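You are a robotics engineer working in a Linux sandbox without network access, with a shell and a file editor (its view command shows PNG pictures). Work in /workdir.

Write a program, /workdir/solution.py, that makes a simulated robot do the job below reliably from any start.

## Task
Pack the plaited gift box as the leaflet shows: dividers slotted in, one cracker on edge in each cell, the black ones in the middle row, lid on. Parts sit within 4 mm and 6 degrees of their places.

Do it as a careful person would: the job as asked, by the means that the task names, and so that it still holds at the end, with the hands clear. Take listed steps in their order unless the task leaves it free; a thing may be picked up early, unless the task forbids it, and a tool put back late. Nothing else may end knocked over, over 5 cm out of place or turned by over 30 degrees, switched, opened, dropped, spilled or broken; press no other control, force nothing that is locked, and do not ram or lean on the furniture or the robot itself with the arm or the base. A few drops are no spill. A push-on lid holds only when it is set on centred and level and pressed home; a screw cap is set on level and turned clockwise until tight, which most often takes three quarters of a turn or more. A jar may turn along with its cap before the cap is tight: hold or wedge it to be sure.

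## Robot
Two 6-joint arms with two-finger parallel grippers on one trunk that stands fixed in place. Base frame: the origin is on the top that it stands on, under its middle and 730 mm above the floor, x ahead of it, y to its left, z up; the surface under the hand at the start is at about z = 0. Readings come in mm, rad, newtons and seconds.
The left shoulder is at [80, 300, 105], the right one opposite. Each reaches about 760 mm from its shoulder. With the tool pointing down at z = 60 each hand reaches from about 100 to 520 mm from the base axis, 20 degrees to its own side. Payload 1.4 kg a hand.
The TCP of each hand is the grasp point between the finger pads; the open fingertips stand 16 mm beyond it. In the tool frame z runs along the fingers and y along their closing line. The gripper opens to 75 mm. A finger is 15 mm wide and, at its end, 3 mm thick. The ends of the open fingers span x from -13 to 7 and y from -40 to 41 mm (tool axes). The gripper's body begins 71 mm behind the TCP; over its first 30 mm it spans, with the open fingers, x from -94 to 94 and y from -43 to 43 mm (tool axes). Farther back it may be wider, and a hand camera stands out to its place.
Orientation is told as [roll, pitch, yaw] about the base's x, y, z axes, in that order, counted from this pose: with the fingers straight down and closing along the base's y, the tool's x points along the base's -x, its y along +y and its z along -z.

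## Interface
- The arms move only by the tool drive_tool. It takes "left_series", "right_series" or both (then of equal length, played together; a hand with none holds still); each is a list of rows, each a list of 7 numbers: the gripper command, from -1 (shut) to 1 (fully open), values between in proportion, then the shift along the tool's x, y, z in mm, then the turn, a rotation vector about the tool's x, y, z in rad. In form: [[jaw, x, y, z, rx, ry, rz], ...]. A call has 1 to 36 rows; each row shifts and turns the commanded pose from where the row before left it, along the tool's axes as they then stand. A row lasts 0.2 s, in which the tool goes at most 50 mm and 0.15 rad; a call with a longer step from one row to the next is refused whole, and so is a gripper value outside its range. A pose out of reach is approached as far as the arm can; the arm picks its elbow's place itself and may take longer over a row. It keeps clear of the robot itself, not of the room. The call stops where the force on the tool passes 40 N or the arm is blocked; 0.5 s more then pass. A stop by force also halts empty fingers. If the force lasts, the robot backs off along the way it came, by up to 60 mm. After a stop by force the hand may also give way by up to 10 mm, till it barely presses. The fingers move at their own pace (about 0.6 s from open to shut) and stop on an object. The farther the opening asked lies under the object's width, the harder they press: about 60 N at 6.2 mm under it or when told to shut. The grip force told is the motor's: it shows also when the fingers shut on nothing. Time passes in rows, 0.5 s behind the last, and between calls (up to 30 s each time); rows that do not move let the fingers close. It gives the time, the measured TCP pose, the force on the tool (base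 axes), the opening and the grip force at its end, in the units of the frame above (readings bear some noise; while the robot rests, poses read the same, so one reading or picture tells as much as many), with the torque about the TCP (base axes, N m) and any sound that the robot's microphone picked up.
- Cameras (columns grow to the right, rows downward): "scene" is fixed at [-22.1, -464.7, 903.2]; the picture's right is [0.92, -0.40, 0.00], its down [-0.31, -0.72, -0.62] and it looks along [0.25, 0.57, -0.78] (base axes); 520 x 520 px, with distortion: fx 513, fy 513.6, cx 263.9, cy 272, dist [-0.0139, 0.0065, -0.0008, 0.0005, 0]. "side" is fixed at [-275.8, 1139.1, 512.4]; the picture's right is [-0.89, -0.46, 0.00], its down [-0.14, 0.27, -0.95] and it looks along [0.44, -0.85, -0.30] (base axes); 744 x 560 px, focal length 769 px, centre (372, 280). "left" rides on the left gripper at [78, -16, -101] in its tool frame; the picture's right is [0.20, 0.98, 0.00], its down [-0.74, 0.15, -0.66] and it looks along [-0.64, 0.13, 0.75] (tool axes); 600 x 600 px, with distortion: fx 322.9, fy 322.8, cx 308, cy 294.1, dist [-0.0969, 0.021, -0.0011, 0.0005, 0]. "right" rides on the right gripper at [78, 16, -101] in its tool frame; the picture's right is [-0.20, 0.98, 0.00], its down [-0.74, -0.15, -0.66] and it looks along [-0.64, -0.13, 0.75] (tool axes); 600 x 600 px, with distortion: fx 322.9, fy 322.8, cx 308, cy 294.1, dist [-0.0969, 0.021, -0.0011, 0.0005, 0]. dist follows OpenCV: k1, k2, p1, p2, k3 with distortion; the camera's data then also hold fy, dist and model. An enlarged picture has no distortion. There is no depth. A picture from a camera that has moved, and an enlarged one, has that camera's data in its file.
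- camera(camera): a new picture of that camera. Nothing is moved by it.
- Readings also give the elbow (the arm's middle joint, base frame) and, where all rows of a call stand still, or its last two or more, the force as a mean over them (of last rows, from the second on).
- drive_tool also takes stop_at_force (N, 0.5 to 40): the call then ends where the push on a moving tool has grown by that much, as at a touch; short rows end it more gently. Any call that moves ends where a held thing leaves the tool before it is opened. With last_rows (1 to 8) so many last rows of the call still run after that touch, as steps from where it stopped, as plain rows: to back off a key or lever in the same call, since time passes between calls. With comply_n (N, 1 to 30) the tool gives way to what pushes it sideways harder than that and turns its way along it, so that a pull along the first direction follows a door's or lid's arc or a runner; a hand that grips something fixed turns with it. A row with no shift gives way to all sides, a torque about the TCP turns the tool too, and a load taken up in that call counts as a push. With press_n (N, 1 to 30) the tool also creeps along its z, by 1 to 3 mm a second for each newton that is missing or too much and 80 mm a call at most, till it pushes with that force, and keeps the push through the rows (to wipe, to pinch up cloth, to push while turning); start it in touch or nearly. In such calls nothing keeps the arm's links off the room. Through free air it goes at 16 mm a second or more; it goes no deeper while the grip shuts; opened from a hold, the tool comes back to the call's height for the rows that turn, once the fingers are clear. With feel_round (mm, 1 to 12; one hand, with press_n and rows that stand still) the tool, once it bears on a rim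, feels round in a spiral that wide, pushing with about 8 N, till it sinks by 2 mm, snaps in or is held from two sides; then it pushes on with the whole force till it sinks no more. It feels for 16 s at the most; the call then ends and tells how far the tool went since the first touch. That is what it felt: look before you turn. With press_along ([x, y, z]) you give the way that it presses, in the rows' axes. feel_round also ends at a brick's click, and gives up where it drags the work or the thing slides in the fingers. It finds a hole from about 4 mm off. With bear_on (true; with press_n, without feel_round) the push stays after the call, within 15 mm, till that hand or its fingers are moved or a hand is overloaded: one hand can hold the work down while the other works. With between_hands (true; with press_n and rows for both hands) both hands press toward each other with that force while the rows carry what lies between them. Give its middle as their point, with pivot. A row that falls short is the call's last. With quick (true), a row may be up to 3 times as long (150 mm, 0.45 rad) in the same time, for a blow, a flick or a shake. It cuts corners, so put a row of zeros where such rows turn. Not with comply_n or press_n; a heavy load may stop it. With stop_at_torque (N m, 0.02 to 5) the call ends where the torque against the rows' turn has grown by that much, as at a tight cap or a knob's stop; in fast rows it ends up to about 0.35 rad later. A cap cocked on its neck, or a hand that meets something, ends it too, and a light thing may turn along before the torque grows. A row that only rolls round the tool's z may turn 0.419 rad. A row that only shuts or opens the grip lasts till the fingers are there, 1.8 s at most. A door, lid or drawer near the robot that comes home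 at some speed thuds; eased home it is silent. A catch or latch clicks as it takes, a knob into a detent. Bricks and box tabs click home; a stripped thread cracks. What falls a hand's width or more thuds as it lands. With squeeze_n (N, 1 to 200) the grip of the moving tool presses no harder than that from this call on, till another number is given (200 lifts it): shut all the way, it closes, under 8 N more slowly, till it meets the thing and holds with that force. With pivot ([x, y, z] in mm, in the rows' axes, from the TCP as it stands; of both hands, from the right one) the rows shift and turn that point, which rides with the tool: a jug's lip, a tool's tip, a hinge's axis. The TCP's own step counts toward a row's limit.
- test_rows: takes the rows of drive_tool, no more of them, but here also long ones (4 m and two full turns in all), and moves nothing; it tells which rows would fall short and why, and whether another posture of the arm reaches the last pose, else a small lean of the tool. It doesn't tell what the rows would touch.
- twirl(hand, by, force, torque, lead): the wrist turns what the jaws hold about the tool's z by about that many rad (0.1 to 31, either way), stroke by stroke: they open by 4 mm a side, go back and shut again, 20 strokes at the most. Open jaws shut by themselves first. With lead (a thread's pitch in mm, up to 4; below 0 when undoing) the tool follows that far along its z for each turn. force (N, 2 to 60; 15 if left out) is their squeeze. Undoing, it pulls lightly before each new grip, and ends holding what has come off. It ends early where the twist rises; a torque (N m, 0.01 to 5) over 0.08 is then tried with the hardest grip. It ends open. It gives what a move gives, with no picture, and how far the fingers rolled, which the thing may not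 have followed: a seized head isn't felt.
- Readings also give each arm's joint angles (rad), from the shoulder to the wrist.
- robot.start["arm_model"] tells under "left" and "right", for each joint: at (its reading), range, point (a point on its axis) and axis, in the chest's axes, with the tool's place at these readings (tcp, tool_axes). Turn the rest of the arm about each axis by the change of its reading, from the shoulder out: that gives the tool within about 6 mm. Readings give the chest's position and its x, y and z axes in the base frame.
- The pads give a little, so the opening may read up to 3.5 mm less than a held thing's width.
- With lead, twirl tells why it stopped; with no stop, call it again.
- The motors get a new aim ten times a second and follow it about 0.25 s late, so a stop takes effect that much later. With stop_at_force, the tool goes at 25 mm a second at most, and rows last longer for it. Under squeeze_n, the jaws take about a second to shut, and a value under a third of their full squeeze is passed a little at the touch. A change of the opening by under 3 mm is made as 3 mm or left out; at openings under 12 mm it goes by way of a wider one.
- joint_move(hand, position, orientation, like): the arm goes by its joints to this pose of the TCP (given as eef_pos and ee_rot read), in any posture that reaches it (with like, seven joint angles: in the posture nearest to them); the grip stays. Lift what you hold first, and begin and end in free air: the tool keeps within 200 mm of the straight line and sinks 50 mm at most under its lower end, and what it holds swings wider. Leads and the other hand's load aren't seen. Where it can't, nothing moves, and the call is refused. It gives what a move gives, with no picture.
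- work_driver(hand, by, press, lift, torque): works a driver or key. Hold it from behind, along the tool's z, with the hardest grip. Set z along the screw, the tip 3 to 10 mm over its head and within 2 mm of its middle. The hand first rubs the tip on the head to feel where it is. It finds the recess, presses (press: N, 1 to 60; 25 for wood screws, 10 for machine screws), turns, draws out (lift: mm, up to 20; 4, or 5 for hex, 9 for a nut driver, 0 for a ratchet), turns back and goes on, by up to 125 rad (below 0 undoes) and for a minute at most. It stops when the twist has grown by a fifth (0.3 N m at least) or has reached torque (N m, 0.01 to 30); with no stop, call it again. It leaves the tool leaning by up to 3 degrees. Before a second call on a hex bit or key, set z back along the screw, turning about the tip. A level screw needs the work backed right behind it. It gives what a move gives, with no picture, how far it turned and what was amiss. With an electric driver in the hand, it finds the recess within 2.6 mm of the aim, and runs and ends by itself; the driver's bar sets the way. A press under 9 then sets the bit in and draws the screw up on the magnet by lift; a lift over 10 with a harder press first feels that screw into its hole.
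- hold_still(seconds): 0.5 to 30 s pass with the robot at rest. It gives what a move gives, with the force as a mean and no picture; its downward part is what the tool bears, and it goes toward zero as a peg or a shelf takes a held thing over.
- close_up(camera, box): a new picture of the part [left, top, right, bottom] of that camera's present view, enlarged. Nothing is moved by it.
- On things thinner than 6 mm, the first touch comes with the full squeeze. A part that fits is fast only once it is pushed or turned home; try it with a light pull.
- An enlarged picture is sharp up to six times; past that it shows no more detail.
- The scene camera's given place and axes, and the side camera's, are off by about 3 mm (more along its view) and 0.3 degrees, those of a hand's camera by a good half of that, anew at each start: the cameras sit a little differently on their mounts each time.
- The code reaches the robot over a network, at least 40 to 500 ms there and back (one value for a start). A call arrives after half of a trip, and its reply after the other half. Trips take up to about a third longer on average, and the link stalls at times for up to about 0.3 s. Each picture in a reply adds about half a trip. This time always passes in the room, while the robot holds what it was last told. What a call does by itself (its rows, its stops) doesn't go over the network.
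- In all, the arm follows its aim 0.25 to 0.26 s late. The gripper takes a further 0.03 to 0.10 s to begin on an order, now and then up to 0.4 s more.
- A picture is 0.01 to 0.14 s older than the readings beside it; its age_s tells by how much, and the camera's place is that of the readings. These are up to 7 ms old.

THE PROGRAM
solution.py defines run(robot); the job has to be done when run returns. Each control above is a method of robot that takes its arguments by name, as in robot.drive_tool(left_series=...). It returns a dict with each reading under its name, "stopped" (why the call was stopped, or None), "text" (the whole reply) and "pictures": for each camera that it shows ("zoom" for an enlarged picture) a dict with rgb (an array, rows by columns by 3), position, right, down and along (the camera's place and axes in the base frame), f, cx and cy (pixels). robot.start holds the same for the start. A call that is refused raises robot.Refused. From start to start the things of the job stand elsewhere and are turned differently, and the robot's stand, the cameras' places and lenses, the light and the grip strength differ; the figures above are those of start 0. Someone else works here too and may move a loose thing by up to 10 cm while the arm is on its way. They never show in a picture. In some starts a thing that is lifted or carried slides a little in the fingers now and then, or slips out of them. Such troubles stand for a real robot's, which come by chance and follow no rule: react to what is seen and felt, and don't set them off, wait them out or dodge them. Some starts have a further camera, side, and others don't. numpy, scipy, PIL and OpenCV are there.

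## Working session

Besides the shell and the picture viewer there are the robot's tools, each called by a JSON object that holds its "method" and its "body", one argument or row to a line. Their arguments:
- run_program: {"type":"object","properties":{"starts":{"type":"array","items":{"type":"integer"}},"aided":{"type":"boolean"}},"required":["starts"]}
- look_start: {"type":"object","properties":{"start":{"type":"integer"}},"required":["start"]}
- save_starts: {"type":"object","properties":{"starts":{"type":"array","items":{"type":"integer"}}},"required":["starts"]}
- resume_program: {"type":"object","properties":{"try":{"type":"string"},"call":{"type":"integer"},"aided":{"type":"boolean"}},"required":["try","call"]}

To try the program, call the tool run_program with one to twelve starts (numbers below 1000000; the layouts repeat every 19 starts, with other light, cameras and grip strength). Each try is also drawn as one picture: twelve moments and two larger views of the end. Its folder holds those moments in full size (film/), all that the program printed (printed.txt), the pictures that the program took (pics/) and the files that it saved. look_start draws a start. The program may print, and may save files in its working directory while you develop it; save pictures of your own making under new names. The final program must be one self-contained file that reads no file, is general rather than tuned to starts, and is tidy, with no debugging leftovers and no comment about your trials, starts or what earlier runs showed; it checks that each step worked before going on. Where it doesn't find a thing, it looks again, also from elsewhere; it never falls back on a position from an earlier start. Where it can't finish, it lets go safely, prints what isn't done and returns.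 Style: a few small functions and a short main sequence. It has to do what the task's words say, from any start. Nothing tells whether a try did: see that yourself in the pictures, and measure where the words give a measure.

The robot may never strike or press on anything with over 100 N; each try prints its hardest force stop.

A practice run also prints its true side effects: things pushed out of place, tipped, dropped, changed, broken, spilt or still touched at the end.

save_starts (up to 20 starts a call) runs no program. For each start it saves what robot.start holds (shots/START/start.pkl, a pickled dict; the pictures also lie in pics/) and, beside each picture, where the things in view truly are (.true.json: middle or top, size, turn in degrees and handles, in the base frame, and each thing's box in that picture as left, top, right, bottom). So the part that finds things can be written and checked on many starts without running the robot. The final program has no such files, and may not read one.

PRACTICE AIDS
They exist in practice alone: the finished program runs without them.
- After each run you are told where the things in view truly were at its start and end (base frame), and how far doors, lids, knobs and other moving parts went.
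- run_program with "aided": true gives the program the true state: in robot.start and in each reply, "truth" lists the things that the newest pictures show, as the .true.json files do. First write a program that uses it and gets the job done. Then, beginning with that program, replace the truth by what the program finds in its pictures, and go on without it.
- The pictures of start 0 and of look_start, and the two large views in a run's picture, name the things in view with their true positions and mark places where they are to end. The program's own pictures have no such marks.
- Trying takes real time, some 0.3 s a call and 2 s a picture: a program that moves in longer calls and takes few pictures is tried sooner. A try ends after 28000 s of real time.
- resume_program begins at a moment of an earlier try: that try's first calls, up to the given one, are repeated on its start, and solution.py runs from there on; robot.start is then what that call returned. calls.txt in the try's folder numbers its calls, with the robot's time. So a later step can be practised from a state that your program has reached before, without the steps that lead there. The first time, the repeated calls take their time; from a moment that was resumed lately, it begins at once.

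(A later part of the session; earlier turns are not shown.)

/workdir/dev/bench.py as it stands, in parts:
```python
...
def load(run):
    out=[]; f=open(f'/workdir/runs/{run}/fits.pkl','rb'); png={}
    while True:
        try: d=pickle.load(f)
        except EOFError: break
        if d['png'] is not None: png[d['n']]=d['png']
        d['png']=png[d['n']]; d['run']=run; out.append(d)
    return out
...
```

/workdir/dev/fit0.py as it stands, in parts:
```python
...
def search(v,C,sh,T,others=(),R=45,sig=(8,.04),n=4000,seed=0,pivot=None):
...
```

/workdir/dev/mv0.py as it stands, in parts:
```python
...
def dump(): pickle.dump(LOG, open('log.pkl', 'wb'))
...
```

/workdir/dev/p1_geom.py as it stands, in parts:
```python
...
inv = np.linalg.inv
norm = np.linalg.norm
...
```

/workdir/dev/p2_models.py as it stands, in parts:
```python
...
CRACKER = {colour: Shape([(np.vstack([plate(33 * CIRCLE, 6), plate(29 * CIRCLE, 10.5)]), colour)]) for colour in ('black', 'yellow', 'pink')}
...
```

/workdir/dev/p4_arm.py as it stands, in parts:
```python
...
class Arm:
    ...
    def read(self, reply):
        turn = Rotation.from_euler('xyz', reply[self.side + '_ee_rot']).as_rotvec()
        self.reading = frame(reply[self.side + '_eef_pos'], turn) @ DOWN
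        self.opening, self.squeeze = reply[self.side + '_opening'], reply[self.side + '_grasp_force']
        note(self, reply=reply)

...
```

```bash
cd /workdir; cp solution.py dev/clean_072.py; mkdir -p dev/old8; cp dev/p?_*.py dev/old8/; ls runs/072_start431 runs/072_start431/film; cat dev/dbg.py; cat dev/final_err.py; cat dev/an20.py
```

```text
runs/072_start431:
calls.txt
film
film.png
pics
printed.txt
solution.py

runs/072_start431/film:
00_0s.png
01_79s.png
02_117s.png
03_165s.png
04_229s.png
05_323s.png
06_407s.png
07_564s.png
08_774s.png
09_963s.png
10_1128s.png
11_1275s.png


# ---- development hooks
import pickle as _pk, time as _tm
np.set_printoptions(precision=1,suppress=True,linewidth=200)
_N=[0]; _ROBOT=[None]
def note(*a,reply=None):
    if reply is not None: a[0].reply=reply; return
    with open('log.txt','a') as f: print(*a,file=f)
def perr(a,b):
    D=inv(b)@a; return np.r_[D[:3,3],np.degrees(turn_of(D))]
_scan=scan
def scan(view,group,*a,**k):
    fit.quiet=True; r=_scan(view,group,*a,**k); fit.quiet=False
    note('  scan',view.n,group[0].name,[(round(s,2),*g[0].pose[:2,3].round().tolist(),round(np.degrees(yaw_of(g[0].pose)))) for s,g in sorted([(float(s),g) for s,g in r],key=lambda p:-p[0])[:3]]); cv2.imwrite('v%03d.jpg'%view.n,view.draw,[1,85]); return r
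_vinit=View.__init__
def _v2(self,p):
    _vinit(self,p); self.rgb=p['rgb']; _N[0]+=1; self.n=_N[0]; self.draw=p['rgb'][:,:,::-1].copy(); self.k=0
View.__init__=_v2
def _names():
    d={id(v):k for k,v in globals().items() if isinstance(v,Shape)}; d.update({id(v):'C'+k for k,v in CRACKER.items()}); return d
_fit=fit
def fit(view,group,others,pivot,spread,*a,**k):
    M,sc=_fit(view,group,others,pivot,spread,*a,**k)
    if getattr(fit,'quiet',False): return M,sc
    if group[0].name=='fingers' and len(group)==1: note('   fing %03d sc %.2f'%(view.n,sc),M[:3,3]); return M,sc
    D=inv(pivot)@M@pivot; moved=[Thing(t.name,t.shape,M@t.pose) for t in group]
    pts=visible_edges(view,moved,others)[1]
    note('   fit %03d %-14s sc %.2f n %d d'%(view.n,group[0].name[:14],sc,len(pts)),D[:3,3],np.degrees(turn_of(D)))
    if view.k==0:
        e=cv2.morphologyEx(view.clear,cv2.MORPH_GRADIENT,np.ones((2,2),np.uint8))>0; view.draw[e]=(0,0,255)
    for u in pts: cv2.circle(view.draw,(int(u[0]*16),int(u[1]*16)),12,[(255,255,0),(0,255,0),(255,0,255)][view.k%3],-1,cv2.LINE_AA,4)
    view.k+=1; cv2.imwrite('v%03d.jpg'%view.n,view.draw,[1,85]); nm=_names()
    pk=lambda L:[(t.name,nm.get(id(t.shape)),t.pose) for t in L]
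    _pk.dump(dict(n=view.n,pose=view.pose,lens=view.lens,clear=np.packbits(view.clear),group=pk(group),others=pk(others),pivot=pivot,spread=spread,a=a,k=k,M=M,sc=sc,png=cv2.imencode('.png',view.rgb)[1] if view.k==1 else None),open('fits.pkl','ab'))
    return M,sc
_drive=Arm.drive
def _d2(self,rows,**o):
    try: return _drive(self,rows,**o)
    finally: r=self.reply; s=self.side; note('  %s t%.0f n%d'%(s[0],r['clock'],len(rows)),'sum',np.sum(rows,0)[:3],'at',self.pose()[:3,3],'F',r[s+'_wrist_force'],'op',r[s+'_opening'],r[s+'_grasp_force'],(r['stopped'] or '')[:110],[v for k,v in r.items() if 'sound' in k or 'hear' in k] or '')
Arm.drive=_d2
def truth(robot):
    return robot.camera(camera='scene').get('truth')
def scene_shot(robot,name,P,half=130,cam='scene'):
    p=robot.start['pictures'][cam] if cam in robot.start['pictures'] else None
    x=(np.array(P)-p['position'])@np.c_[p['right'],p['down'],p['along']]; u=x[:2]/x[2]*p['f']+[p['cx'],p['cy']]; r=half/x[2]*p['f']
    q=robot.close_up(camera=cam,box=[int(np.clip(v,0,520)) for v in (u[0]-r,u[1]-r,u[0]+r,u[1]+r)]); cv2.imwrite(name+'.png',q['pictures']['zoom']['rgb'][:,:,::-1]); return q
_SEEN=[]; _BOX=[None]
_LAST=[[]]
def _tlog(r):
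    _LAST[0]=r.get('truth') or []
    T=[t for t in (r.get('truth') or []) if any(w in t['name'] for w in ('divider','cracker','plaited','cooling','slotted'))]
    for t in T:
        if t['name']=='plaited gift box' and _BOX[0] is None: _BOX[0]=np.array(t['centre'])*(1,1,0)
    out=[]
    for t in T:
        key=(t['name'],tuple(t['centre']),t['yaw'],t['tilt'])
        if key in _SEEN: continue
        old=[k for k in _SEEN if k[0]==key[0] and norm(np.subtract(k[1],key[1]))<30]
        for k in old: _SEEN.remove(k)
        _SEEN.append(key); c=np.array(t['centre'])-(_BOX[0] if _BOX[0] is not None else 0)
        out.append('%s(%d,%d,%d)y%d t%d'%(t['name'].split()[0 if 'plaited' not in t['name'] else -1],*c,t['yaw'],t['tilt']))
    out=[o for o in out if int(o.split(',')[2].split(')')[0])<46 or o.startswith('lid')]
    if out: note('      T',' '.join(out))
class Spy:
    def __init__(s,robot): s.r=robot; s.start=robot.start; s.Refused=robot.Refused; _tlog(robot.start)
    def __getattr__(s,k):
        f=getattr(s.r,k)
        def g(**a):
            r=f(**a)
            if r.get('pictures'): _tlog(r)
            if k=='drive_tool' and 'out of reach' in r['text']: note('   TEXT',r['text'].split('as the arm can:')[1].split('\n')[0][:110])
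            return r
        return g

def compare(part,box):
    """truth minus estimate, in the part's axes, relative to the box"""
    word={'lid':'plaited lid','long':'long c','short':'short b'}.get(part.name,part.name+' fried')
    B=[k for k in _SEEN if k[0]=='plaited gift box']
    if not B: return ''
    c=mapped(part.pose,(part.shape.corners.max(0)+part.shape.corners.min(0))/2); off=(np.array(B[-1][1])-box.pose[:3,3])*(1,1,0)
    T=[t for t in _LAST[0] if t['name'].startswith(word)]
    if not T: return ''
    t=min(T,key=lambda t:norm(t['centre']-off-c)); d=(t['centre']-off-c)@part.pose[:3,:3]
    return 'true-est %s y%d t%d'%(d,(t['yaw']+45)%90-45,t['tilt']) if norm(d)<40 else ''

def tell(*a):
    t=' '.join(str(x) if not isinstance(x,Slipped) else 'slip@%d,%d,%d'%tuple(x.args[0]) for x in a); print(t,end='; '); return 'TROUBLE '+t
def found(part,finds,clues,F):
    for v,c in clues:
        im=v.rgb[:,:,::-1].copy(); c=cv2.resize(c[...,0],im.shape[1::-1]); im[c>0]=im[c>0]//2+np.uint8((120,60,0))
        cv2.polylines(im,[cv2.convexHull(v.pixels(part.corners()).clip(-9e3,9e3).astype(np.int32))],True,(0,255,0),1); cv2.imwrite('h%03d.jpg'%v.n,im,[1,85])
    _pk.dump(dict(name=part.name,views=[pack_view(v) for v,_ in clues],others=pack_things(F.rest([part])),part=pack_things([part])[0],truth=true_of(part.name),seen=list(_SEEN),box=F.box.pose,finds=[(p,s,h.name,b) for p,s,h,b in finds]),open('finds.pkl','ab'))
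    return 'FOUND %s h%s in %s at %s z-row %s %s | '%(part.name,[v.n for v,_ in clues],part.holder.name,part.middle()-F.box.pose[:3,3],(part.pose[2,:3]*100).round(),compare(part,F.box))+' '.join('%s%.2f'%(h.name[:2],s) for _,s,h,_ in finds)

# forced drops (practice only)
_DROP=[None]
_drive3=Arm.drive
def _d3(self,rows,**o):
    if self.hold is not None and _DROP[0] is not None and np.any(rows):
        k=_DROP[0]
        if k<min(len(rows),34):
            _DROP[0]=None
            R=[[self.jaw if i<k else min(1,(self.opening+8)/37.5-1),*map(float,r)] for i,r in enumerate(rows[:k+2])]
            self.read(self.robot.drive_tool(**{self.side+'_series':R})); self.hold=None; note('FORCED DROP',self.pose()[:3,3]); raise Slipped(self.pose()[:3,3])
        _DROP[0]=max(0,k-len(rows))
    return _drive3(self,rows,**o)
Arm.drive=_d3
def pack_view(v): return dict(pose=v.pose,lens=v.lens,clear=np.packbits(v.clear),png=cv2.imencode('.png',v.rgb)[1],n=v.n)
def pack_things(L): nm=_names(); return [(t.name,nm.get(id(t.shape)),t.pose) for t in L]
def true_of(name):
    word={'lid':'plaited lid','long':'long c','short':'short b'}.get(name,name+' fried')
    return [t for t in _LAST[0] if t['name'].startswith(word)]

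def gauged(v,part,F):
    _pk.dump(dict(name=part.name,view=pack_view(v),others=pack_things(F.rest([part])),part=pack_things([part])[0],truth=true_of(part.name),seen=list(_SEEN),box=F.box.pose),open('gauges.pkl','ab'))
    return 'GAUGE0 %d %s'%(v.n,compare(part,F.box))
import re,sys,glob,numpy as np
for run in sorted(glob.glob('/workdir/runs/%s_start*'%sys.argv[1])):
    S={}
    for l in open(run+'/log.txt'):
        if l.startswith('      T '):
            for n,x,y,z,a,t in re.findall(r'(\w+)\((-?\d+),(-?\d+),(-?\d+)\)y(-?\d+) t(\d+)',l):
                x,y,z=int(x),int(y),int(z)
                if abs(x)<55 and abs(y)<70: S[(n,int(np.sign(y)) if n in('black','yellow','pink') else int(np.sign(x)) if n=='long' else 0)]=(x,y,z,int(a),int(t))
    c=np.mean([S[k][:2] for k in S if k[0] in('long','short','box')],0); out=[]
    for (n,s),v in S.items():
        if n in('black','yellow','pink'): out.append((round(float(np.hypot(v[0]-c[0]-dict(black=0,yellow=35,pink=-35)[n],v[1]-c[1]-40.25*s)),1),n[0]))
    print(run[-3:],c.round(1),len(out),sorted(out,reverse=True)[:3])
import re,sys,glob,numpy as np
np.set_printoptions(precision=1,suppress=True,linewidth=200)
rows=[]
num=lambda s:np.array([float(v) for v in re.findall(r'-?\d+\.?\d*',s)])
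for run in sorted(sum([glob.glob('/workdir/runs/%s_start*'%a) for a in sys.argv[1:]],[])):
    S={}; cur=None; P=[]
    for l in open(run+'/log.txt'):
        if l.startswith('== '):
            w=l.split(); cur=dict(name=w[1],arm=w[2],ax=num(l.split('[')[1].split(']')[0]),run=run[-12:],again=0,T=[],src=num(l.split('[')[2].split(']')[0]))
        if l.startswith('TROUBLE lid'): break
        if l.startswith('AGAIN') and cur: cur['again']+=1
        if l.startswith('ERR') and cur: cur['err']=num(l.split('[')[1].split(']')[0])
        if l.startswith('GRIP') and cur: cur['grip']=num(l.split('[')[1].split(']')[0])
        if l.startswith('      T '):
            for n,x,y,z,a,t in re.findall(r'(\w+)\((-?\d+),(-?\d+),(-?\d+)\)y(-?\d+) t(\d+)',l):
                x,y,z=int(x),int(y),int(z)
                if abs(x)<55 and abs(y)<70: S[(n,int(np.sign(y)) if n in('black','yellow','pink') else int(np.sign(x)) if n=='long' else 0)]=np.array((x,y,z,int(a),int(t)))
        if l.startswith('FOUND') and cur and 'err' in cur and 'est' not in cur and cur['name'] in('black','yellow','pink'):
            cur['est']=num(l.split(' at [')[1].split(']')[0]); k=(cur['name'],int(np.sign(cur['est'][1])))
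            if k in S:
                c=np.mean([S[q][:2] for q in S if q[0] in('long','short','box')],0); goal=np.array([dict(black=0,yellow=35,pink=-35)[k[0]],40.25*k[1]])
                cur.update(k=k,yaw=S[k][3],goal=goal,first=S[k][:2]-c-goal,e=cur['est'][:2]-goal); P.append(cur)
    if not P: continue
    c=np.mean([S[q][:2] for q in S if q[0] in('long','short','box')],0)
    for p in P:
        p['last']=[q for q in P if q['k']==p['k']][-1] is p; p['final']=S[p['k']][:2]-c-p['goal']; p['nth']=[id(q) for q in P if q['k']==p['k']].index(id(p))
    rows+=P
F=np.array([p['first'] for p in rows]); E=np.array([p['e'] for p in rows]); L=np.array([p['last'] for p in rows]); Z=np.array([p['final'] for p in rows]); N=np.array([p['nth'] for p in rows])
print(len(rows),'first sd',F[N==0].std(0),'mean',F[N==0].mean(0),'est-true sd',(E-F).std(0),'mean',(E-F).mean(0),'re-picked',(~L).sum())
print('final sd',Z[L].std(0),'drift sd',(Z-F)[L].std(0),'n>3',(np.hypot(*Z[L].T)>3).sum(),'n>3.5',(np.hypot(*Z[L].T)>3.5).sum(),'n>4',(np.hypot(*Z[L].T)>4).sum(),'of',L.sum())
for arm in('left','right'):
  for sg in(-1,1):
    for side in(-1,1):
        X=np.array([p['first'] for p in rows if p['arm']==arm and np.sign(p['ax'][0])==sg and p['k'][1]==side and p['nth']==0])
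        if len(X): print(arm,sg,side,len(X),X.mean(0),X.std(0))
for p in rows:
    if p['last'] and np.hypot(*p['final'])>2.9: print(p['run'],p['k'],p['arm'],'nth',p['nth'],'again',p['again'],'first',p['first'],'est',p['e'],'final',p['final'],'err',p['err'][:3],'grip',p['grip'][:3])
print('residuals')
import collections
for key in (lambda p:p['name'],lambda p:(p['arm'],p['k'][1]),lambda p:(p['name'],p['k'][1],p['arm']),lambda p:(p['name'],int(np.sign(p['yaw'])),int(np.sign(p['src'][1])))):
    G=collections.defaultdict(list)
    for p in rows:
        if p['nth']==0: G[key(p)].append(np.r_[p['e']-p['first'],p['first']])
    for k in sorted(G):
        if len(G[k])>4: print(k,len(G[k]),np.mean(G[k],0),np.std(G[k],0))
    print()
print(np.polyfit(F[:,0],E[:,0],1),np.polyfit(F[:,1],E[:,1],1))
```

```bash
cd /workdir; cat dev/an21.py; python3 dev/an21.py 069 071 2>&1 | tail -40; cat dev/an22.py; ls runs | sed 's/_start.*//' | uniq | tr '\n' ' '; ls runs/06[0-9]*/log.txt runs/07*/log.txt | sed 's/_start.*//' | uniq -c
```

```text
from bench import *
import re,glob
num=lambda s:np.array([float(x) for x in s.split()])
R=[]
for fn in sorted(sum([glob.glob(f'/workdir/runs/{p}/log.txt') for p in sys.argv[1:]],[])):
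    run=fn.split('/')[-2]; txt=open(fn).read()
    F={}; f=open(fn.replace('log.txt','fits.pkl'),'rb')
    while True:
        try: d=pickle.load(f)
        except EOFError: break
        d['png']=None; F.setdefault(d['n'],d)
    for s in txt.split('\n== ')[1:]:
        L=s.split('\n'); name,side=L[0].split()[:2]
        if name not in CRACKER or 'TROUBLE' in s.split('FOUND')[0]: continue
        E=[(i,l) for i,l in enumerate(L) if l.startswith('ERR') and 'true-est' in l]
        if len(E)<10 or not E[-1][1].startswith('ERR -1'): continue
        i=E[-1][0]; te=num(re.search(r'true-est \[(.*?)\]',E[-1][1]).group(1)); est=num(re.search(r'\[(.*?)\]',E[-1][1]).group(1))
        n=int([l for l in L[:i] if l.startswith('   fit')][-1].split()[1]); d=F[n]; box=d['group'][0][2]
        P=[p for nm,_,p in d['others'] if nm==name and norm(p[:2,3]-box[:2,3])<90]; cam=d['pose'][:3,3]
        P=min(P,key=lambda p:abs(abs(p[1,3]-cam[1])-100)) if len(P)==1 else P[0] if False else None
        if P is None: continue
        before=P[:3,:3]@(te+est[:3]*(1,1,0)); 
        goal=np.array([dict(black=0,yellow=35,pink=-35)[name],40.25*np.sign(P[1,3]-box[1,3])])
        T=[tuple(map(int,m)) for l in L[:[j for j,l in enumerate(L) if l.startswith('FOUND')][0]] if l.startswith('      T ') for m in re.findall(name+r'\((-?\d+),(-?\d+),(-?\d+)\)',l)]
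        T=[t for t in T if norm(t[:2]-goal)<10]
        if not T: continue
        sg=np.sign(cam[1]-P[1,3]); after=T[-1][:2]-goal
        R.append((sg*before[1],sg*(after[1]-before[1]),after[0]-before[0],te[2]+est[2]-1,s.count('AGAIN'),run[-3:],name))
A=np.array([r[:5] for r in R],float); print(len(A),A.mean(0),A.std(0))
for lo,hi in((-9,-1),(-1,0),(0,1),(1,2),(2,9)):
    a=A[(A[:,3]>=lo)&(A[:,3]<hi)]
    if len(a): print(lo,len(a),a.mean(0),a.std(0))
print([(r[5],r[6],np.round(r[:5],1).tolist()) for r in R if abs(r[1])>1.6 or abs(r[2])>1.8])
/workdir/dev/an21.py:29: RuntimeWarning: Mean of empty slice.
  A=np.array([r[:5] for r in R],float); print(len(A),A.mean(0),A.std(0))
numpy/_core/_methods.py:144: RuntimeWarning: invalid value encountered in scalar divide
  ret = ret.dtype.type(ret / rcount)
numpy/_core/_methods.py:222: RuntimeWarning: Degrees of freedom <= 0 for slice
  ret = _var(a, axis=axis, dtype=dtype, out=out, ddof=ddof,
numpy/_core/_methods.py:180: RuntimeWarning: invalid value encountered in divide
  arrmean = um.true_divide(arrmean, div, out=arrmean,
numpy/_core/_methods.py:214: RuntimeWarning: invalid value encountered in scalar divide
  ret = ret.dtype.type(ret / rcount)
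0 nan nan
Traceback (most recent call last):
  File "/workdir/dev/an21.py", line 31, in <module>
    a=A[(A[:,3]>=lo)&(A[:,3]<hi)]
         ~^^^^^
IndexError: too many indices for array: array is 1-dimensional, but 2 were indexed
from bench import *
import re,glob
num=lambda s:np.array([float(x) for x in s.split()])
C=[]
for fn in sorted(sum([glob.glob(f'/workdir/runs/{p}/log.txt') for p in sys.argv[1:]],[])):
    run=fn.split('/')[-2]; txt=open(fn).read(); F={}
    for d in load(run): F.setdefault(d['n'],d)
    for s in txt.split('\n== ')[1:]:
        L=s.split('\n'); name,side=L[0].split()[:2]
        if name not in CRACKER or 'TROUBLE' in s.split('FOUND')[0]: continue
        E=[(i,l) for i,l in enumerate(L) if l.startswith('ERR') and 'true-est' in l]; g=[j for j,l in enumerate(L) if l.startswith('GRIP')]
        if len(E)<10 or not g: continue
        last=lambda i:F[int([l for l in L[:i] if l.startswith('   fit')][-1].split()[1])]
        d0=last(g[0])
        if d0['group'][0][0]!='stand': continue
        src=num(L[0].split('[')[2].split(']')[0]); P0=min((p for nm,_,p in d0['group'] if nm==name),key=lambda p:norm(p[:3,3]-src))
        rec=dict(run=run[-3:],name=name,side=side,d0=d0,P0=P0,later=[])
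        for i,l in (E[1],E[-1]):
            d=last(i); box=d['group'][0][2]; P=[p for nm,_,p in d['others'] if nm==name and norm(p[:2,3]-box[:2,3])<90]
            if len(P)==1: rec['later'].append((d,P[0],num(re.search(r'true-est \[(.*?)\]',l).group(1))))
        rec['te']=np.array([num(re.search(r'true-est \[(.*?)\]',l).group(1)) for _,l in E]).mean(0)
        if len(rec['later'])==2: C.append(rec)
pickle.dump(C,open('/tmp/track.pkl','wb')); print(len(C))
rows=[]
for r in C[:60:10]:
    ims=[]
    for k,(d,P) in enumerate([(r['d0'],r['P0'])]+[l[:2] for l in r['later']]):
        v=mkview(d); cam=inv(d['M'])@v.pose if k==0 else v.pose; rel=inv(cam)@P
        if k==0: c=rel[:3,3]/rel[2,3]
        K=np.array([[560,0,200-560*c[0]],[0,560,200-560*c[1]],[0,0,1]]); ims.append(cv2.warpPerspective(cv2.imdecode(d['png'],1)[:,:,::-1].copy(),K@inv(v.lens),(400,400),flags=cv2.INTER_CUBIC)); print(rel[:3,3],end=' ')
    print(r['run'],r['te']); rows.append(np.vstack(ims))
cv2.imwrite('/workdir/pics/a.png',np.hstack(rows[:4]))
002 003 004 005 006 007 008 009 010 011 012 013 014 015 016 017 018 019 020 021 022 023 024 025 026 027 028 029 030 031 032 033 034 035 036 037 038 039 040 041 042 043 044 045 046 047 048 049 050 051 052 053 054 055 056 057 058 059 060 061 062 063 064 065 066 067 068 069 070 071 072      10 runs/060
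     10 runs/061
      6 runs/062
      8 runs/063
      8 runs/064
      9 runs/065
      9 runs/067
     12 runs/068
     10 runs/069
      8 runs/070
     12 runs/071
```

```bash
cd /workdir; awk '/^== black/{c++} c==1' runs/071_start403/log.txt | grep -v 'fing' | cut -c1-190 | head -110
```

```text
== black right True [-0.4  0.  -0.9] 43 [156.6 219.7  38.5] [0. 0. 1.]
  l t278 n64 sum [-126.5 1174.4   83.2] at [-399.8  736.1  190.2] F [3.5, -2.8, -2.2] op 13.0 0.0  
  r t295 n74 sum [  71.2 1377.8 -100.3] at [155.3 210.7 110.3] F [1.1, 4.7, 1.1] op 75.0 0.1  
  r t296 n1 sum [0. 0. 0.] at [155.3 210.3 109.5] F [0.8, 0.5, -0.3] op 43.0 0.1  
   fit 080 stand          sc 0.39 n 664 d [-15.9  -6.2   5.4] [ 2.   2.7 -2.9]
   fit 080 stand          sc 0.18 n 720 d [-18.2  -0.1   0.7] [-1.   2.1 -3.5]
   fit 080 stand          sc 0.19 n 762 d [ -6.1   5.5 -13.9] [-2.8 -0.4 -5.2]
   fit 080 stand          sc 0.21 n 670 d [  0.3 -24.    8.8] [-0.7  2.9 -3. ]
   fit 080 stand          sc 0.39 n 659 d [14.3 -8.   2.9] [ 2.2  2.2 -3.2]
   fit 080 stand          sc 0.37 n 630 d [-0.2 19.   4. ] [ 2.7  2.1 -3.1]
   fit 080 stand          sc 0.18 n 727 d [-8.3 17.  -3. ] [ 2.2  0.  -4.1]
   fit 080 stand          sc 0.05 n 641 d [-5.5 -3.1 -2. ] [-0.2  2.8 -0.6]
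   fit 080 stand          sc 0.10 n 722 d [-18.1   6.4  -2.5] [ 1.6  5.3 -4.5]
   fit 080 stand          sc 0.07 n 644 d [1.  2.4 1.8] [ 1.1 -0.6 -0.7]
   fit 080 stand          sc 0.10 n 589 d [ -9.4 -15.7   9.2] [-1.7  1.1 -2.1]
   fit 080 stand          sc 0.06 n 508 d [-2.9  1.7 11.8] [ 2.9 -0.2 -0.2]
   fit 080 stand          sc 0.13 n 676 d [  0.5 -20.5  12.7] [-1.6  1.3 -4. ]
   fit 080 stand          sc 0.14 n 688 d [6.6 0.3 4.7] [ 1.4  0.2 -4.1]
   fit 080 stand          sc 0.11 n 642 d [15.9  9.7  3.1] [ 3.9 -2.7 -1.7]
   fit 080 stand          sc 0.10 n 404 d [0.8 1.5 2.7] [ 0.7  0.5 -0.9]
   fit 080 stand          sc 0.09 n 443 d [ -0.    5.7 -12.6] [-0.4 -0.1 -1.3]
   fit 080 stand          sc 0.09 n 552 d [-14.7   4.6  -3.3] [-0.2  1.2  2.8]
   fit 080 stand          sc 0.16 n 585 d [-9.7  8.6  6. ] [ 2.4  3.1 -2.7]
   fit 080 stand          sc 0.10 n 585 d [-12.   -4.5  -5.9] [-2.   5.4 -1.9]
   fit 080 stand          sc 0.04 n 650 d [-8.2  1.4 -5.3] [-0.6  2.9  1.6]
   fit 080 stand          sc 0.08 n 680 d [-12.3  -4.4  -4.7] [-1.7  3.8  1.8]
   fit 080 stand          sc 0.07 n 614 d [-5.4 -1.5 -1.1] [ 0.   1.9 -1.9]
   fit 080 stand          sc 0.13 n 642 d [ 4.6 -5.8 -2.2] [-2.  -1.9 -4.1]
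   fit 080 stand          sc 0.05 n 526 d [10.3  0.9 -5.4] [-0.9 -1.7 -1.6]
   fit 080 stand          sc 0.05 n 497 d [ 6.1 -4.4  5.4] [-0.  -2.3 -1.8]
   fit 080 stand          sc 0.07 n 653 d [ 7.4 -9.6 -2.5] [-2.6 -1.9 -2.1]
   fit 080 stand          sc 0.10 n 641 d [ 4.1 -5.9 -0.1] [-2.5  1.3 -4. ]
   fit 080 stand          sc 0.09 n 641 d [-2.3  8.1  3.4] [ 2.6  2.  -3. ]
   fit 080 stand          sc 0.06 n 550 d [-0.6  4.9 18.8] [ 4.  -1.  -0.4]
   fit 080 stand          sc 0.05 n 285 d [-0.9 -3.1 -2. ] [-0.4  2.2 -3.2]
   fit 080 stand          sc 0.06 n 262 d [3.3 1.4 2.6] [ 1.1  1.2 -3.5]
   fit 080 stand          sc 0.07 n 289 d [-11.7   7.4   4.4] [ 2.1  4.1 -1.6]
   fit 080 stand          sc 0.03 n 271 d [-0.4 -2.1 -1.1] [-0.6  0.4 -0.5]
   fit 080 stand          sc 0.06 n 239 d [-6.5 -5.2 -7.3] [-1.4  2.8 -1. ]
   fit 080 stand          sc 0.07 n 354 d [4.9 4.8 9. ] [ 2.4 -2.2 -0.2]
   fit 080 stand          sc 0.11 n 389 d [ 3.2 -0.3  1.4] [ 1.  -0.1 -2.8]
   fit 081 stand          sc 0.32 n 631 d [-0.8  0.9 -0.7] [-0.1 -0.3 -0.2]
  r t304 n2 sum [ 4.7 12.5 -2.9] at [157.  212.4 101.2] F [1.0, 3.4, 0.2] op 43.0 0.1  
   fit 082 stand          sc 0.31 n 650 d [-1.1  0.9  0.5] [0.  0.2 0.2]
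  r t305 n1 sum [0.5 4.3 3.1] at [154.1 213.3  99.1] F [0.8, 1.4, 0.4] op 43.0 0.1  
   fit 083 stand          sc 0.32 n 717 d [-0.9  0.7 -0.3] [-0.2 -0.2 -0.1]
  r t307 n1 sum [ 2.5 -0.2  7.3] at [154.5 213.6  91.5] F [0.3, 2.0, 0.7] op 43.0 0.0  
   fit 084 stand          sc 0.31 n 717 d [-0.3  0.5  0.2] [-0.1 -0.  -0.1]
  r t309 n1 sum [ 2.8 -0.4  7.6] at [154.5 213.7  81.8] F [0.7, 2.0, 1.5] op 43.0 0.2  
   fit 085 stand          sc 0.30 n 692 d [0.2 0.7 0.6] [-0.1  0.1 -0. ]
  r t311 n1 sum [ 1.7 -0.5  4.9] at [154.  213.2  78.4] F [0.6, 0.6, 0.4] op 43.0 0.1  
   fit 086 stand          sc 0.30 n 675 d [ 0.8  0.2 -0.1] [-0.1  0.1 -0. ]
  r t313 n1 sum [ 2.7 -1.8  8. ] at [154.5 213.8  72.9] F [-0.3, 2.3, 1.6] op 43.0 0.1  
   fit 087 stand          sc 0.31 n 658 d [0.8 0.2 0.1] [-0.   0.1 -0.1]
  r t315 n1 sum [-0.1 -1.4 -0. ] at [154.6 213.4  71.8] F [-0.9, -4.0, -1.9] op 43.0 0.0  
   fit 088 stand          sc 0.30 n 668 d [ 0.6 -0.2  0. ] [ 0.  0. -0.]
  r t317 n1 sum [-0.1 -1.  -0. ] at [154.4 213.7  71.8] F [-0.8, 1.2, 0.1] op 43.0 0.0  
   fit 089 stand          sc 0.31 n 662 d [0.  0.1 0.1] [-0.1  0.  -0. ]
GRIP [-0.7  0.4 -1.4  0.1 -0.3 -0.2] mount [-1.1 -1.9 -1. ] 20
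  r t319 n1 sum [0. 0. 0.] at [154.3 214.4  73.6] F [-1.4, -0.4, -0.4] op 35.9 0.1  
  r t321 n1 sum [0. 0. 0.] at [154.7 214.4  73.6] F [-0.4, -0.6, -0.2] op 33.0 0.0  
  r t322 n1 sum [0. 0. 0.] at [154.2 214.4  73.3] F [0.4, 0.1, 1.8] op 30.0 0.1  
  r t324 n1 sum [0. 0. 0.] at [154.5 213.8  73.1] F [-0.4, 0.5, 0.8] op 27.1 0.1  
  r t325 n1 sum [0. 0. 0.] at [154.6 213.8  73.1] F [-0.2, 0.1, 0.8] op 43.0 0.1  
  r t326 n1 sum [0. 0. 0.] at [154.6 213.8  73.1] F [0.1, -1.2, -0.1] op 35.1 0.0  
  r t328 n1 sum [0. 0. 0.] at [154.6 213.8  73.1] F [0.2, 0.0, 0.1] op 31.9 0.1  
  r t329 n1 sum [0. 0. 0.] at [154.7 213.8  73.1] F [0.2, -1.1, -0.7] op 29.0 0.0  
  r t331 n1 sum [0. 0. 0.] at [154.7 213.9  73.2] F [-1.6, -1.9, -0.2] op 26.0 0.0  
  r t332 n1 sum [0. 0. 0.] at [154.6 213.9  72.9] F [0.6, -0.5, -0.4] op 43.0 0.0  
  r t333 n1 sum [0. 0. 0.] at [154.5 214.5  73.8] F [-0.8, 0.6, -0.2] op 34.0 0.1  
  r t335 n1 sum [0. 0. 0.] at [154.6 213.8  71.9] F [1.0, 0.2, 0.1] op 31.1 0.1  
  r t336 n1 sum [0. 0. 0.] at [154.4 214.3  73.6] F [-0.1, -0.8, -0.5] op 27.9 0.0  
  r t338 n1 sum [0. 0. 0.] at [154.5 214.3  73.6] F [-0.5, 0.8, 0.3] op 25.0 0.1  
  r t339 n1 sum [0. 0. 0.] at [154.6 214.   72.8] F [0.1, 1.0, 1.1] op 43.0 0.0  
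  r t340 n1 sum [0. 0. 0.] at [154.6 213.4  69.5] F [0.6, -0.6, 0.1] op 33.0 0.0  
  r t341 n1 sum [0. 0. 0.] at [154.1 213.4  69.6] F [0.0, 0.8, -1.2] op 30.0 0.0  
  r t342 n1 sum [0. 0. 0.] at [153.9 213.5  69.8] F [-0.2, -0.1, 0.0] op 27.1 0.1  
  r t344 n1 sum [0. 0. 0.] at [154.3 213.4  69.8] F [0.4, 0.4, -0.2] op 23.9 0.0  
  r t345 n1 sum [0. 0. 0.] at [154.  213.5  69.9] F [-0.1, 0.0, -0.2] op 43.0 0.0  
  r t346 n1 sum [0. 0. 0.] at [154.3 213.5  69.9] F [-0.7, 0.1, 0.0] op 31.9 0.1  
  r t348 n1 sum [0. 0. 0.] at [154.  213.5  70. ] F [-0.4, 0.6, 0.1] op 29.0 0.0  
  r t349 n1 sum [0. 0. 0.] at [154.4 213.5  69.8] F [0.0, -0.9, -0.6] op 26.0 0.2  
  r t350 n1 sum [0. 0. 0.] at [154.1 213.6  70.1] F [0.5, 0.3, 0.4] op 23.1 0.1  
  r t352 n1 sum [0. 0. 0.] at [154.3 213.7  69.2] F [0.0, 1.1, 0.7] op 43.0 0.1  
  r t353 n1 sum [0. 0. 0.] at [154.4 214.1  70.7] F [0.0, 0.7, 0.1] op 31.1 0.1  
  r t354 n1 sum [0. 0. 0.] at [154.8 214.   69.9] F [-0.1, 0.8, 0.6] op 27.9 0.1  
  r t356 n1 sum [0. 0. 0.] at [154.1 214.2  71.2] F [1.2, 0.8, 0.1] op 25.0 0.0  
  r t357 n1 sum [0. 0. 0.] at [154.5 213.5  71.6] F [0.1, -0.4, 0.5] op 22.9 4.4  
  r t359 n5 sum [-14.1   1.7 -32. ] at [155.1 214.  108.9] F [0.3, -3.3, -0.9] op 22.9 4.7  
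  r t362 n10 sum [  88.5 -168.1 -107.5] at [301.9  55.9 156.2] F [1.3, 2.2, 1.4] op 22.9 4.8  
   fit 090 box            sc 0.50 n 908 d [-0.6 -4.3 -3.1] [0.3 0.2 0.2]
   fit 091 box            sc 0.47 n 941 d [-2.8 -0.2 -0.3] [ 0.1 -0.6 -0.3]
OPEN true-est [ 0.7 -1.   3.1] y-1 t90
  r t366 n3 sum [6.1 1.8 8.3] at [301.9  58.4 149.4] F [1.3, 1.6, 0.4] op 22.9 5.0  
   fit 092 box            sc 0.50 n 940 d [0.  0.6 0.5] [-0.1  0.1  0. ]
OPEN true-est [-0.2 -0.8  2.7] y0 t90
ERR 72 [ 0.4 -0.   0.3  0.  -0.   0.1] true-est [-0.2 -0.8  2.7] y0 t90
  r t368 n2 sum [ 2.6 -0.3  6.8] at [302.8  58.5 140.4] F [-0.6, 0.8, 0.0] op 22.9 4.2  
   fit 093 box            sc 0.51 n 957 d [1.1 0.3 0.3] [-0.1  0.3  0. ]
OPEN true-est [ 0.4 -0.8  3.5] y0 t90
ERR 65 [-0.2 -0.  -1.5  0.3  0.   0.1] true-est [ 0.4 -0.8  3.5] y0 t90
  r t370 n1 sum [ 2.  -0.4  4. ] at [302.3  58.7 136.6] F [-0.1, -1.6, -0.9] op 22.9 4.7  
   fit 094 box            sc 0.52 n 954 d [-0.3 -0.1 -0.1] [-0.  -0.3 -0. ]
OPEN true-est [ 0.1 -0.5  2.7] y0 t90
ERR 59 [-0.9 -0.4  1.3 -0.2  0.2  0.4] true-est [ 0.1 -0.5  2.7] y0 t90
  r t372 n2 sum [ 3.3 -0.5  5.4] at [301.9  57.8 129.9] F [-0.3, 0.8, -0.5] op 22.9 4.4  
   fit 095 box            sc 0.51 n 940 d [-0.2  0.2 -0.1] [ 0.1 -0.  -0. ]
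OPEN true-est [-0.2 -0.2  2.8] y0 t90
ERR 54 [ 0.4 -0.7 -0.8 -0.4  0.1  0.1] true-est [-0.2 -0.2  2.8] y0 t90
  r t374 n1 sum [ 0.9 -0.6  3.1] at [303.3  58.6 127.6] F [0.6, 1.9, 0.9] op 22.9 4.7  
```

```bash
cd /workdir/dev; cat bench.py | head -50; cat > an23.py <<'EOF'
from bench import *
import re,glob
num=lambda s:np.array([float(x) for x in s.split()])
at=lambda l:num(re.search(r' at \[(.*?)\]',l).group(1))
C=[]
for fn in sorted(sum([glob.glob(f'/workdir/runs/{p}/log.txt') for p in sys.argv[1:]],[])):
    run=fn.split('/')[-2]; txt=open(fn).read(); F={}
    for d in load(run): d['png']=None; F.setdefault(d['n'],d)
    for s in txt.split('\n== ')[1:]:
        L=s.split('\n'); name,side=L[0].split()[:2]
        if name not in CRACKER or 'TROUBLE' in s.split('FOUND')[0] or 'FOUND' not in s: continue
        E=[(i,l) for i,l in enumerate(L) if l.startswith('ERR') and 'true-est' in l]; g=[j for j,l in enumerate(L) if l.startswith('GRIP')]
        if len(E)<10 or not g: continue
        last=lambda i:F[int([l for l in L[:i] if l.startswith('   fit')][-1].split()[1])]
        d0=last(g[0])
        if d0['group'][0][0]!='stand': continue
        src=num(L[0].split('[')[2].split(']')[0]); P0=min((p for nm,_,p in d0['group'] if nm==name),key=lambda p:norm(p[:3,3]-src))
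        cam=inv(P0)@inv(d0['M'])@d0['pose']
        mv=[l for l in L[g[0]:] if l.startswith('  '+side[0]+' t')]; pin=[]
        for l in mv:
            if 'sum [0. 0. 0.]' not in l: break
            pin.append(at(l))
        k=[j for j,l in enumerate(L[:g[0]]) if l.startswith('  '+side[0]+' t')][-1]
        fitd=num(re.search(r' d \[(.*?)\]',[l for l in L[:g[0]] if l.startswith('   fit')][-1]).group(1))
        pre=at(L[k])
        te=np.array([num(re.search(r'true-est \[(.*?)\]',l).group(1)) for _,l in E])
        hs=np.array([int(l.split()[1]) for _,l in E])
        C.append(dict(run=run[-3:],name=name,side=side,cam=cam[:3,3],R=P0[:3,:3],pin=np.array(pin),pre=pre,te=te,hs=hs,M=d0['M'],eye=d0['pose'][:3,3],grip=num(re.search(r'\[(.*?)\]',L[g[0]]).group(1)),sc=d0['sc'],src=src,again=s.count('AGAIN'),
             op=float(mv[len(pin)-1].split(' op ')[1].split()[0]),sq=float(mv[len(pin)-1].split(' op ')[1].split()[1]),err=num(E[-1][1].split('[')[1].split(']')[0]),ax=num(L[0].split('[')[1].split(']')[0])))
pickle.dump(C,open('/tmp/hold.pkl','wb')); print(len(C))
EOF
PYTHONPATH=.:$PYTHONPATH python3 an23.py '069*' '070*' '071*'
```

```text
import pickle,sys,time,os
def lib(*files):
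    g={'note':lambda *a,**k:None}
    exec(''.join(open('/workdir/dev/'+f).read() for f in files),g); return g
G=lib('p1_geom.py','p2_models.py','p3_vision.py','p4_arm.py','p5_plan.py'); globals().update({k:v for k,v in G.items() if not k.startswith('__')})
np.set_printoptions(precision=2,suppress=True,linewidth=180)
def shape(n): return CRACKER[n[1:]] if n[0]=='C' and n[1:] in CRACKER else G[n]
def load(run):
    out=[]; f=open(f'/workdir/runs/{run}/fits.pkl','rb'); png={}
    while True:
        try: d=pickle.load(f)
        except EOFError: break
        if d['png'] is not None: png[d['n']]=d['png']
        d['png']=png[d['n']]; d['run']=run; out.append(d)
    return out
def mkview(d):
    rgb=cv2.imdecode(d['png'],1); P=d['pose']; K=d['lens']
    v=View(dict(rgb=rgb,position=P[:3,3],right=P[:3,0],down=P[:3,1],along=P[:3,2],f=K[0,0],fy=K[1,1],cx=K[0,2]+.5,cy=K[1,2]+.5)); v.rgb=rgb
    v.clear=np.unpackbits(d['clear'])[:v.clear.size].reshape(v.clear.shape); return v
def things(L,M=np.eye(4)): return [Thing(n,shape(s),M@p) for n,s,p in L]
def draw(v,group,others=(),im=None,col=(255,255,0)):
    im=v.rgb[:,:,::-1].copy() if im is None else im
    for u in visible_edges(v,group,others)[1]: cv2.circle(im,(int(u[0]*16),int(u[1]*16)),12,col,-1,cv2.LINE_AA,4)
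    return im
def save(*ims,cols=None,name='a'):
    H=max(i.shape[0] for i in ims); W=max(i.shape[1] for i in ims); cols=cols or len(ims)
    ims=[np.pad(i,((0,H-i.shape[0]),(0,W-i.shape[1]),(0,0))) for i in ims]
    while len(ims)%cols: ims.append(ims[0]*0)
    cv2.imwrite(f'/workdir/pics/{name}.png',np.vstack([np.hstack(ims[i:i+cols]) for i in range(0,len(ims),cols)]))
def perr(a,b):
    D=inv(b)@a; return np.r_[D[:3,3],np.degrees(turn_of(D))]
128
```

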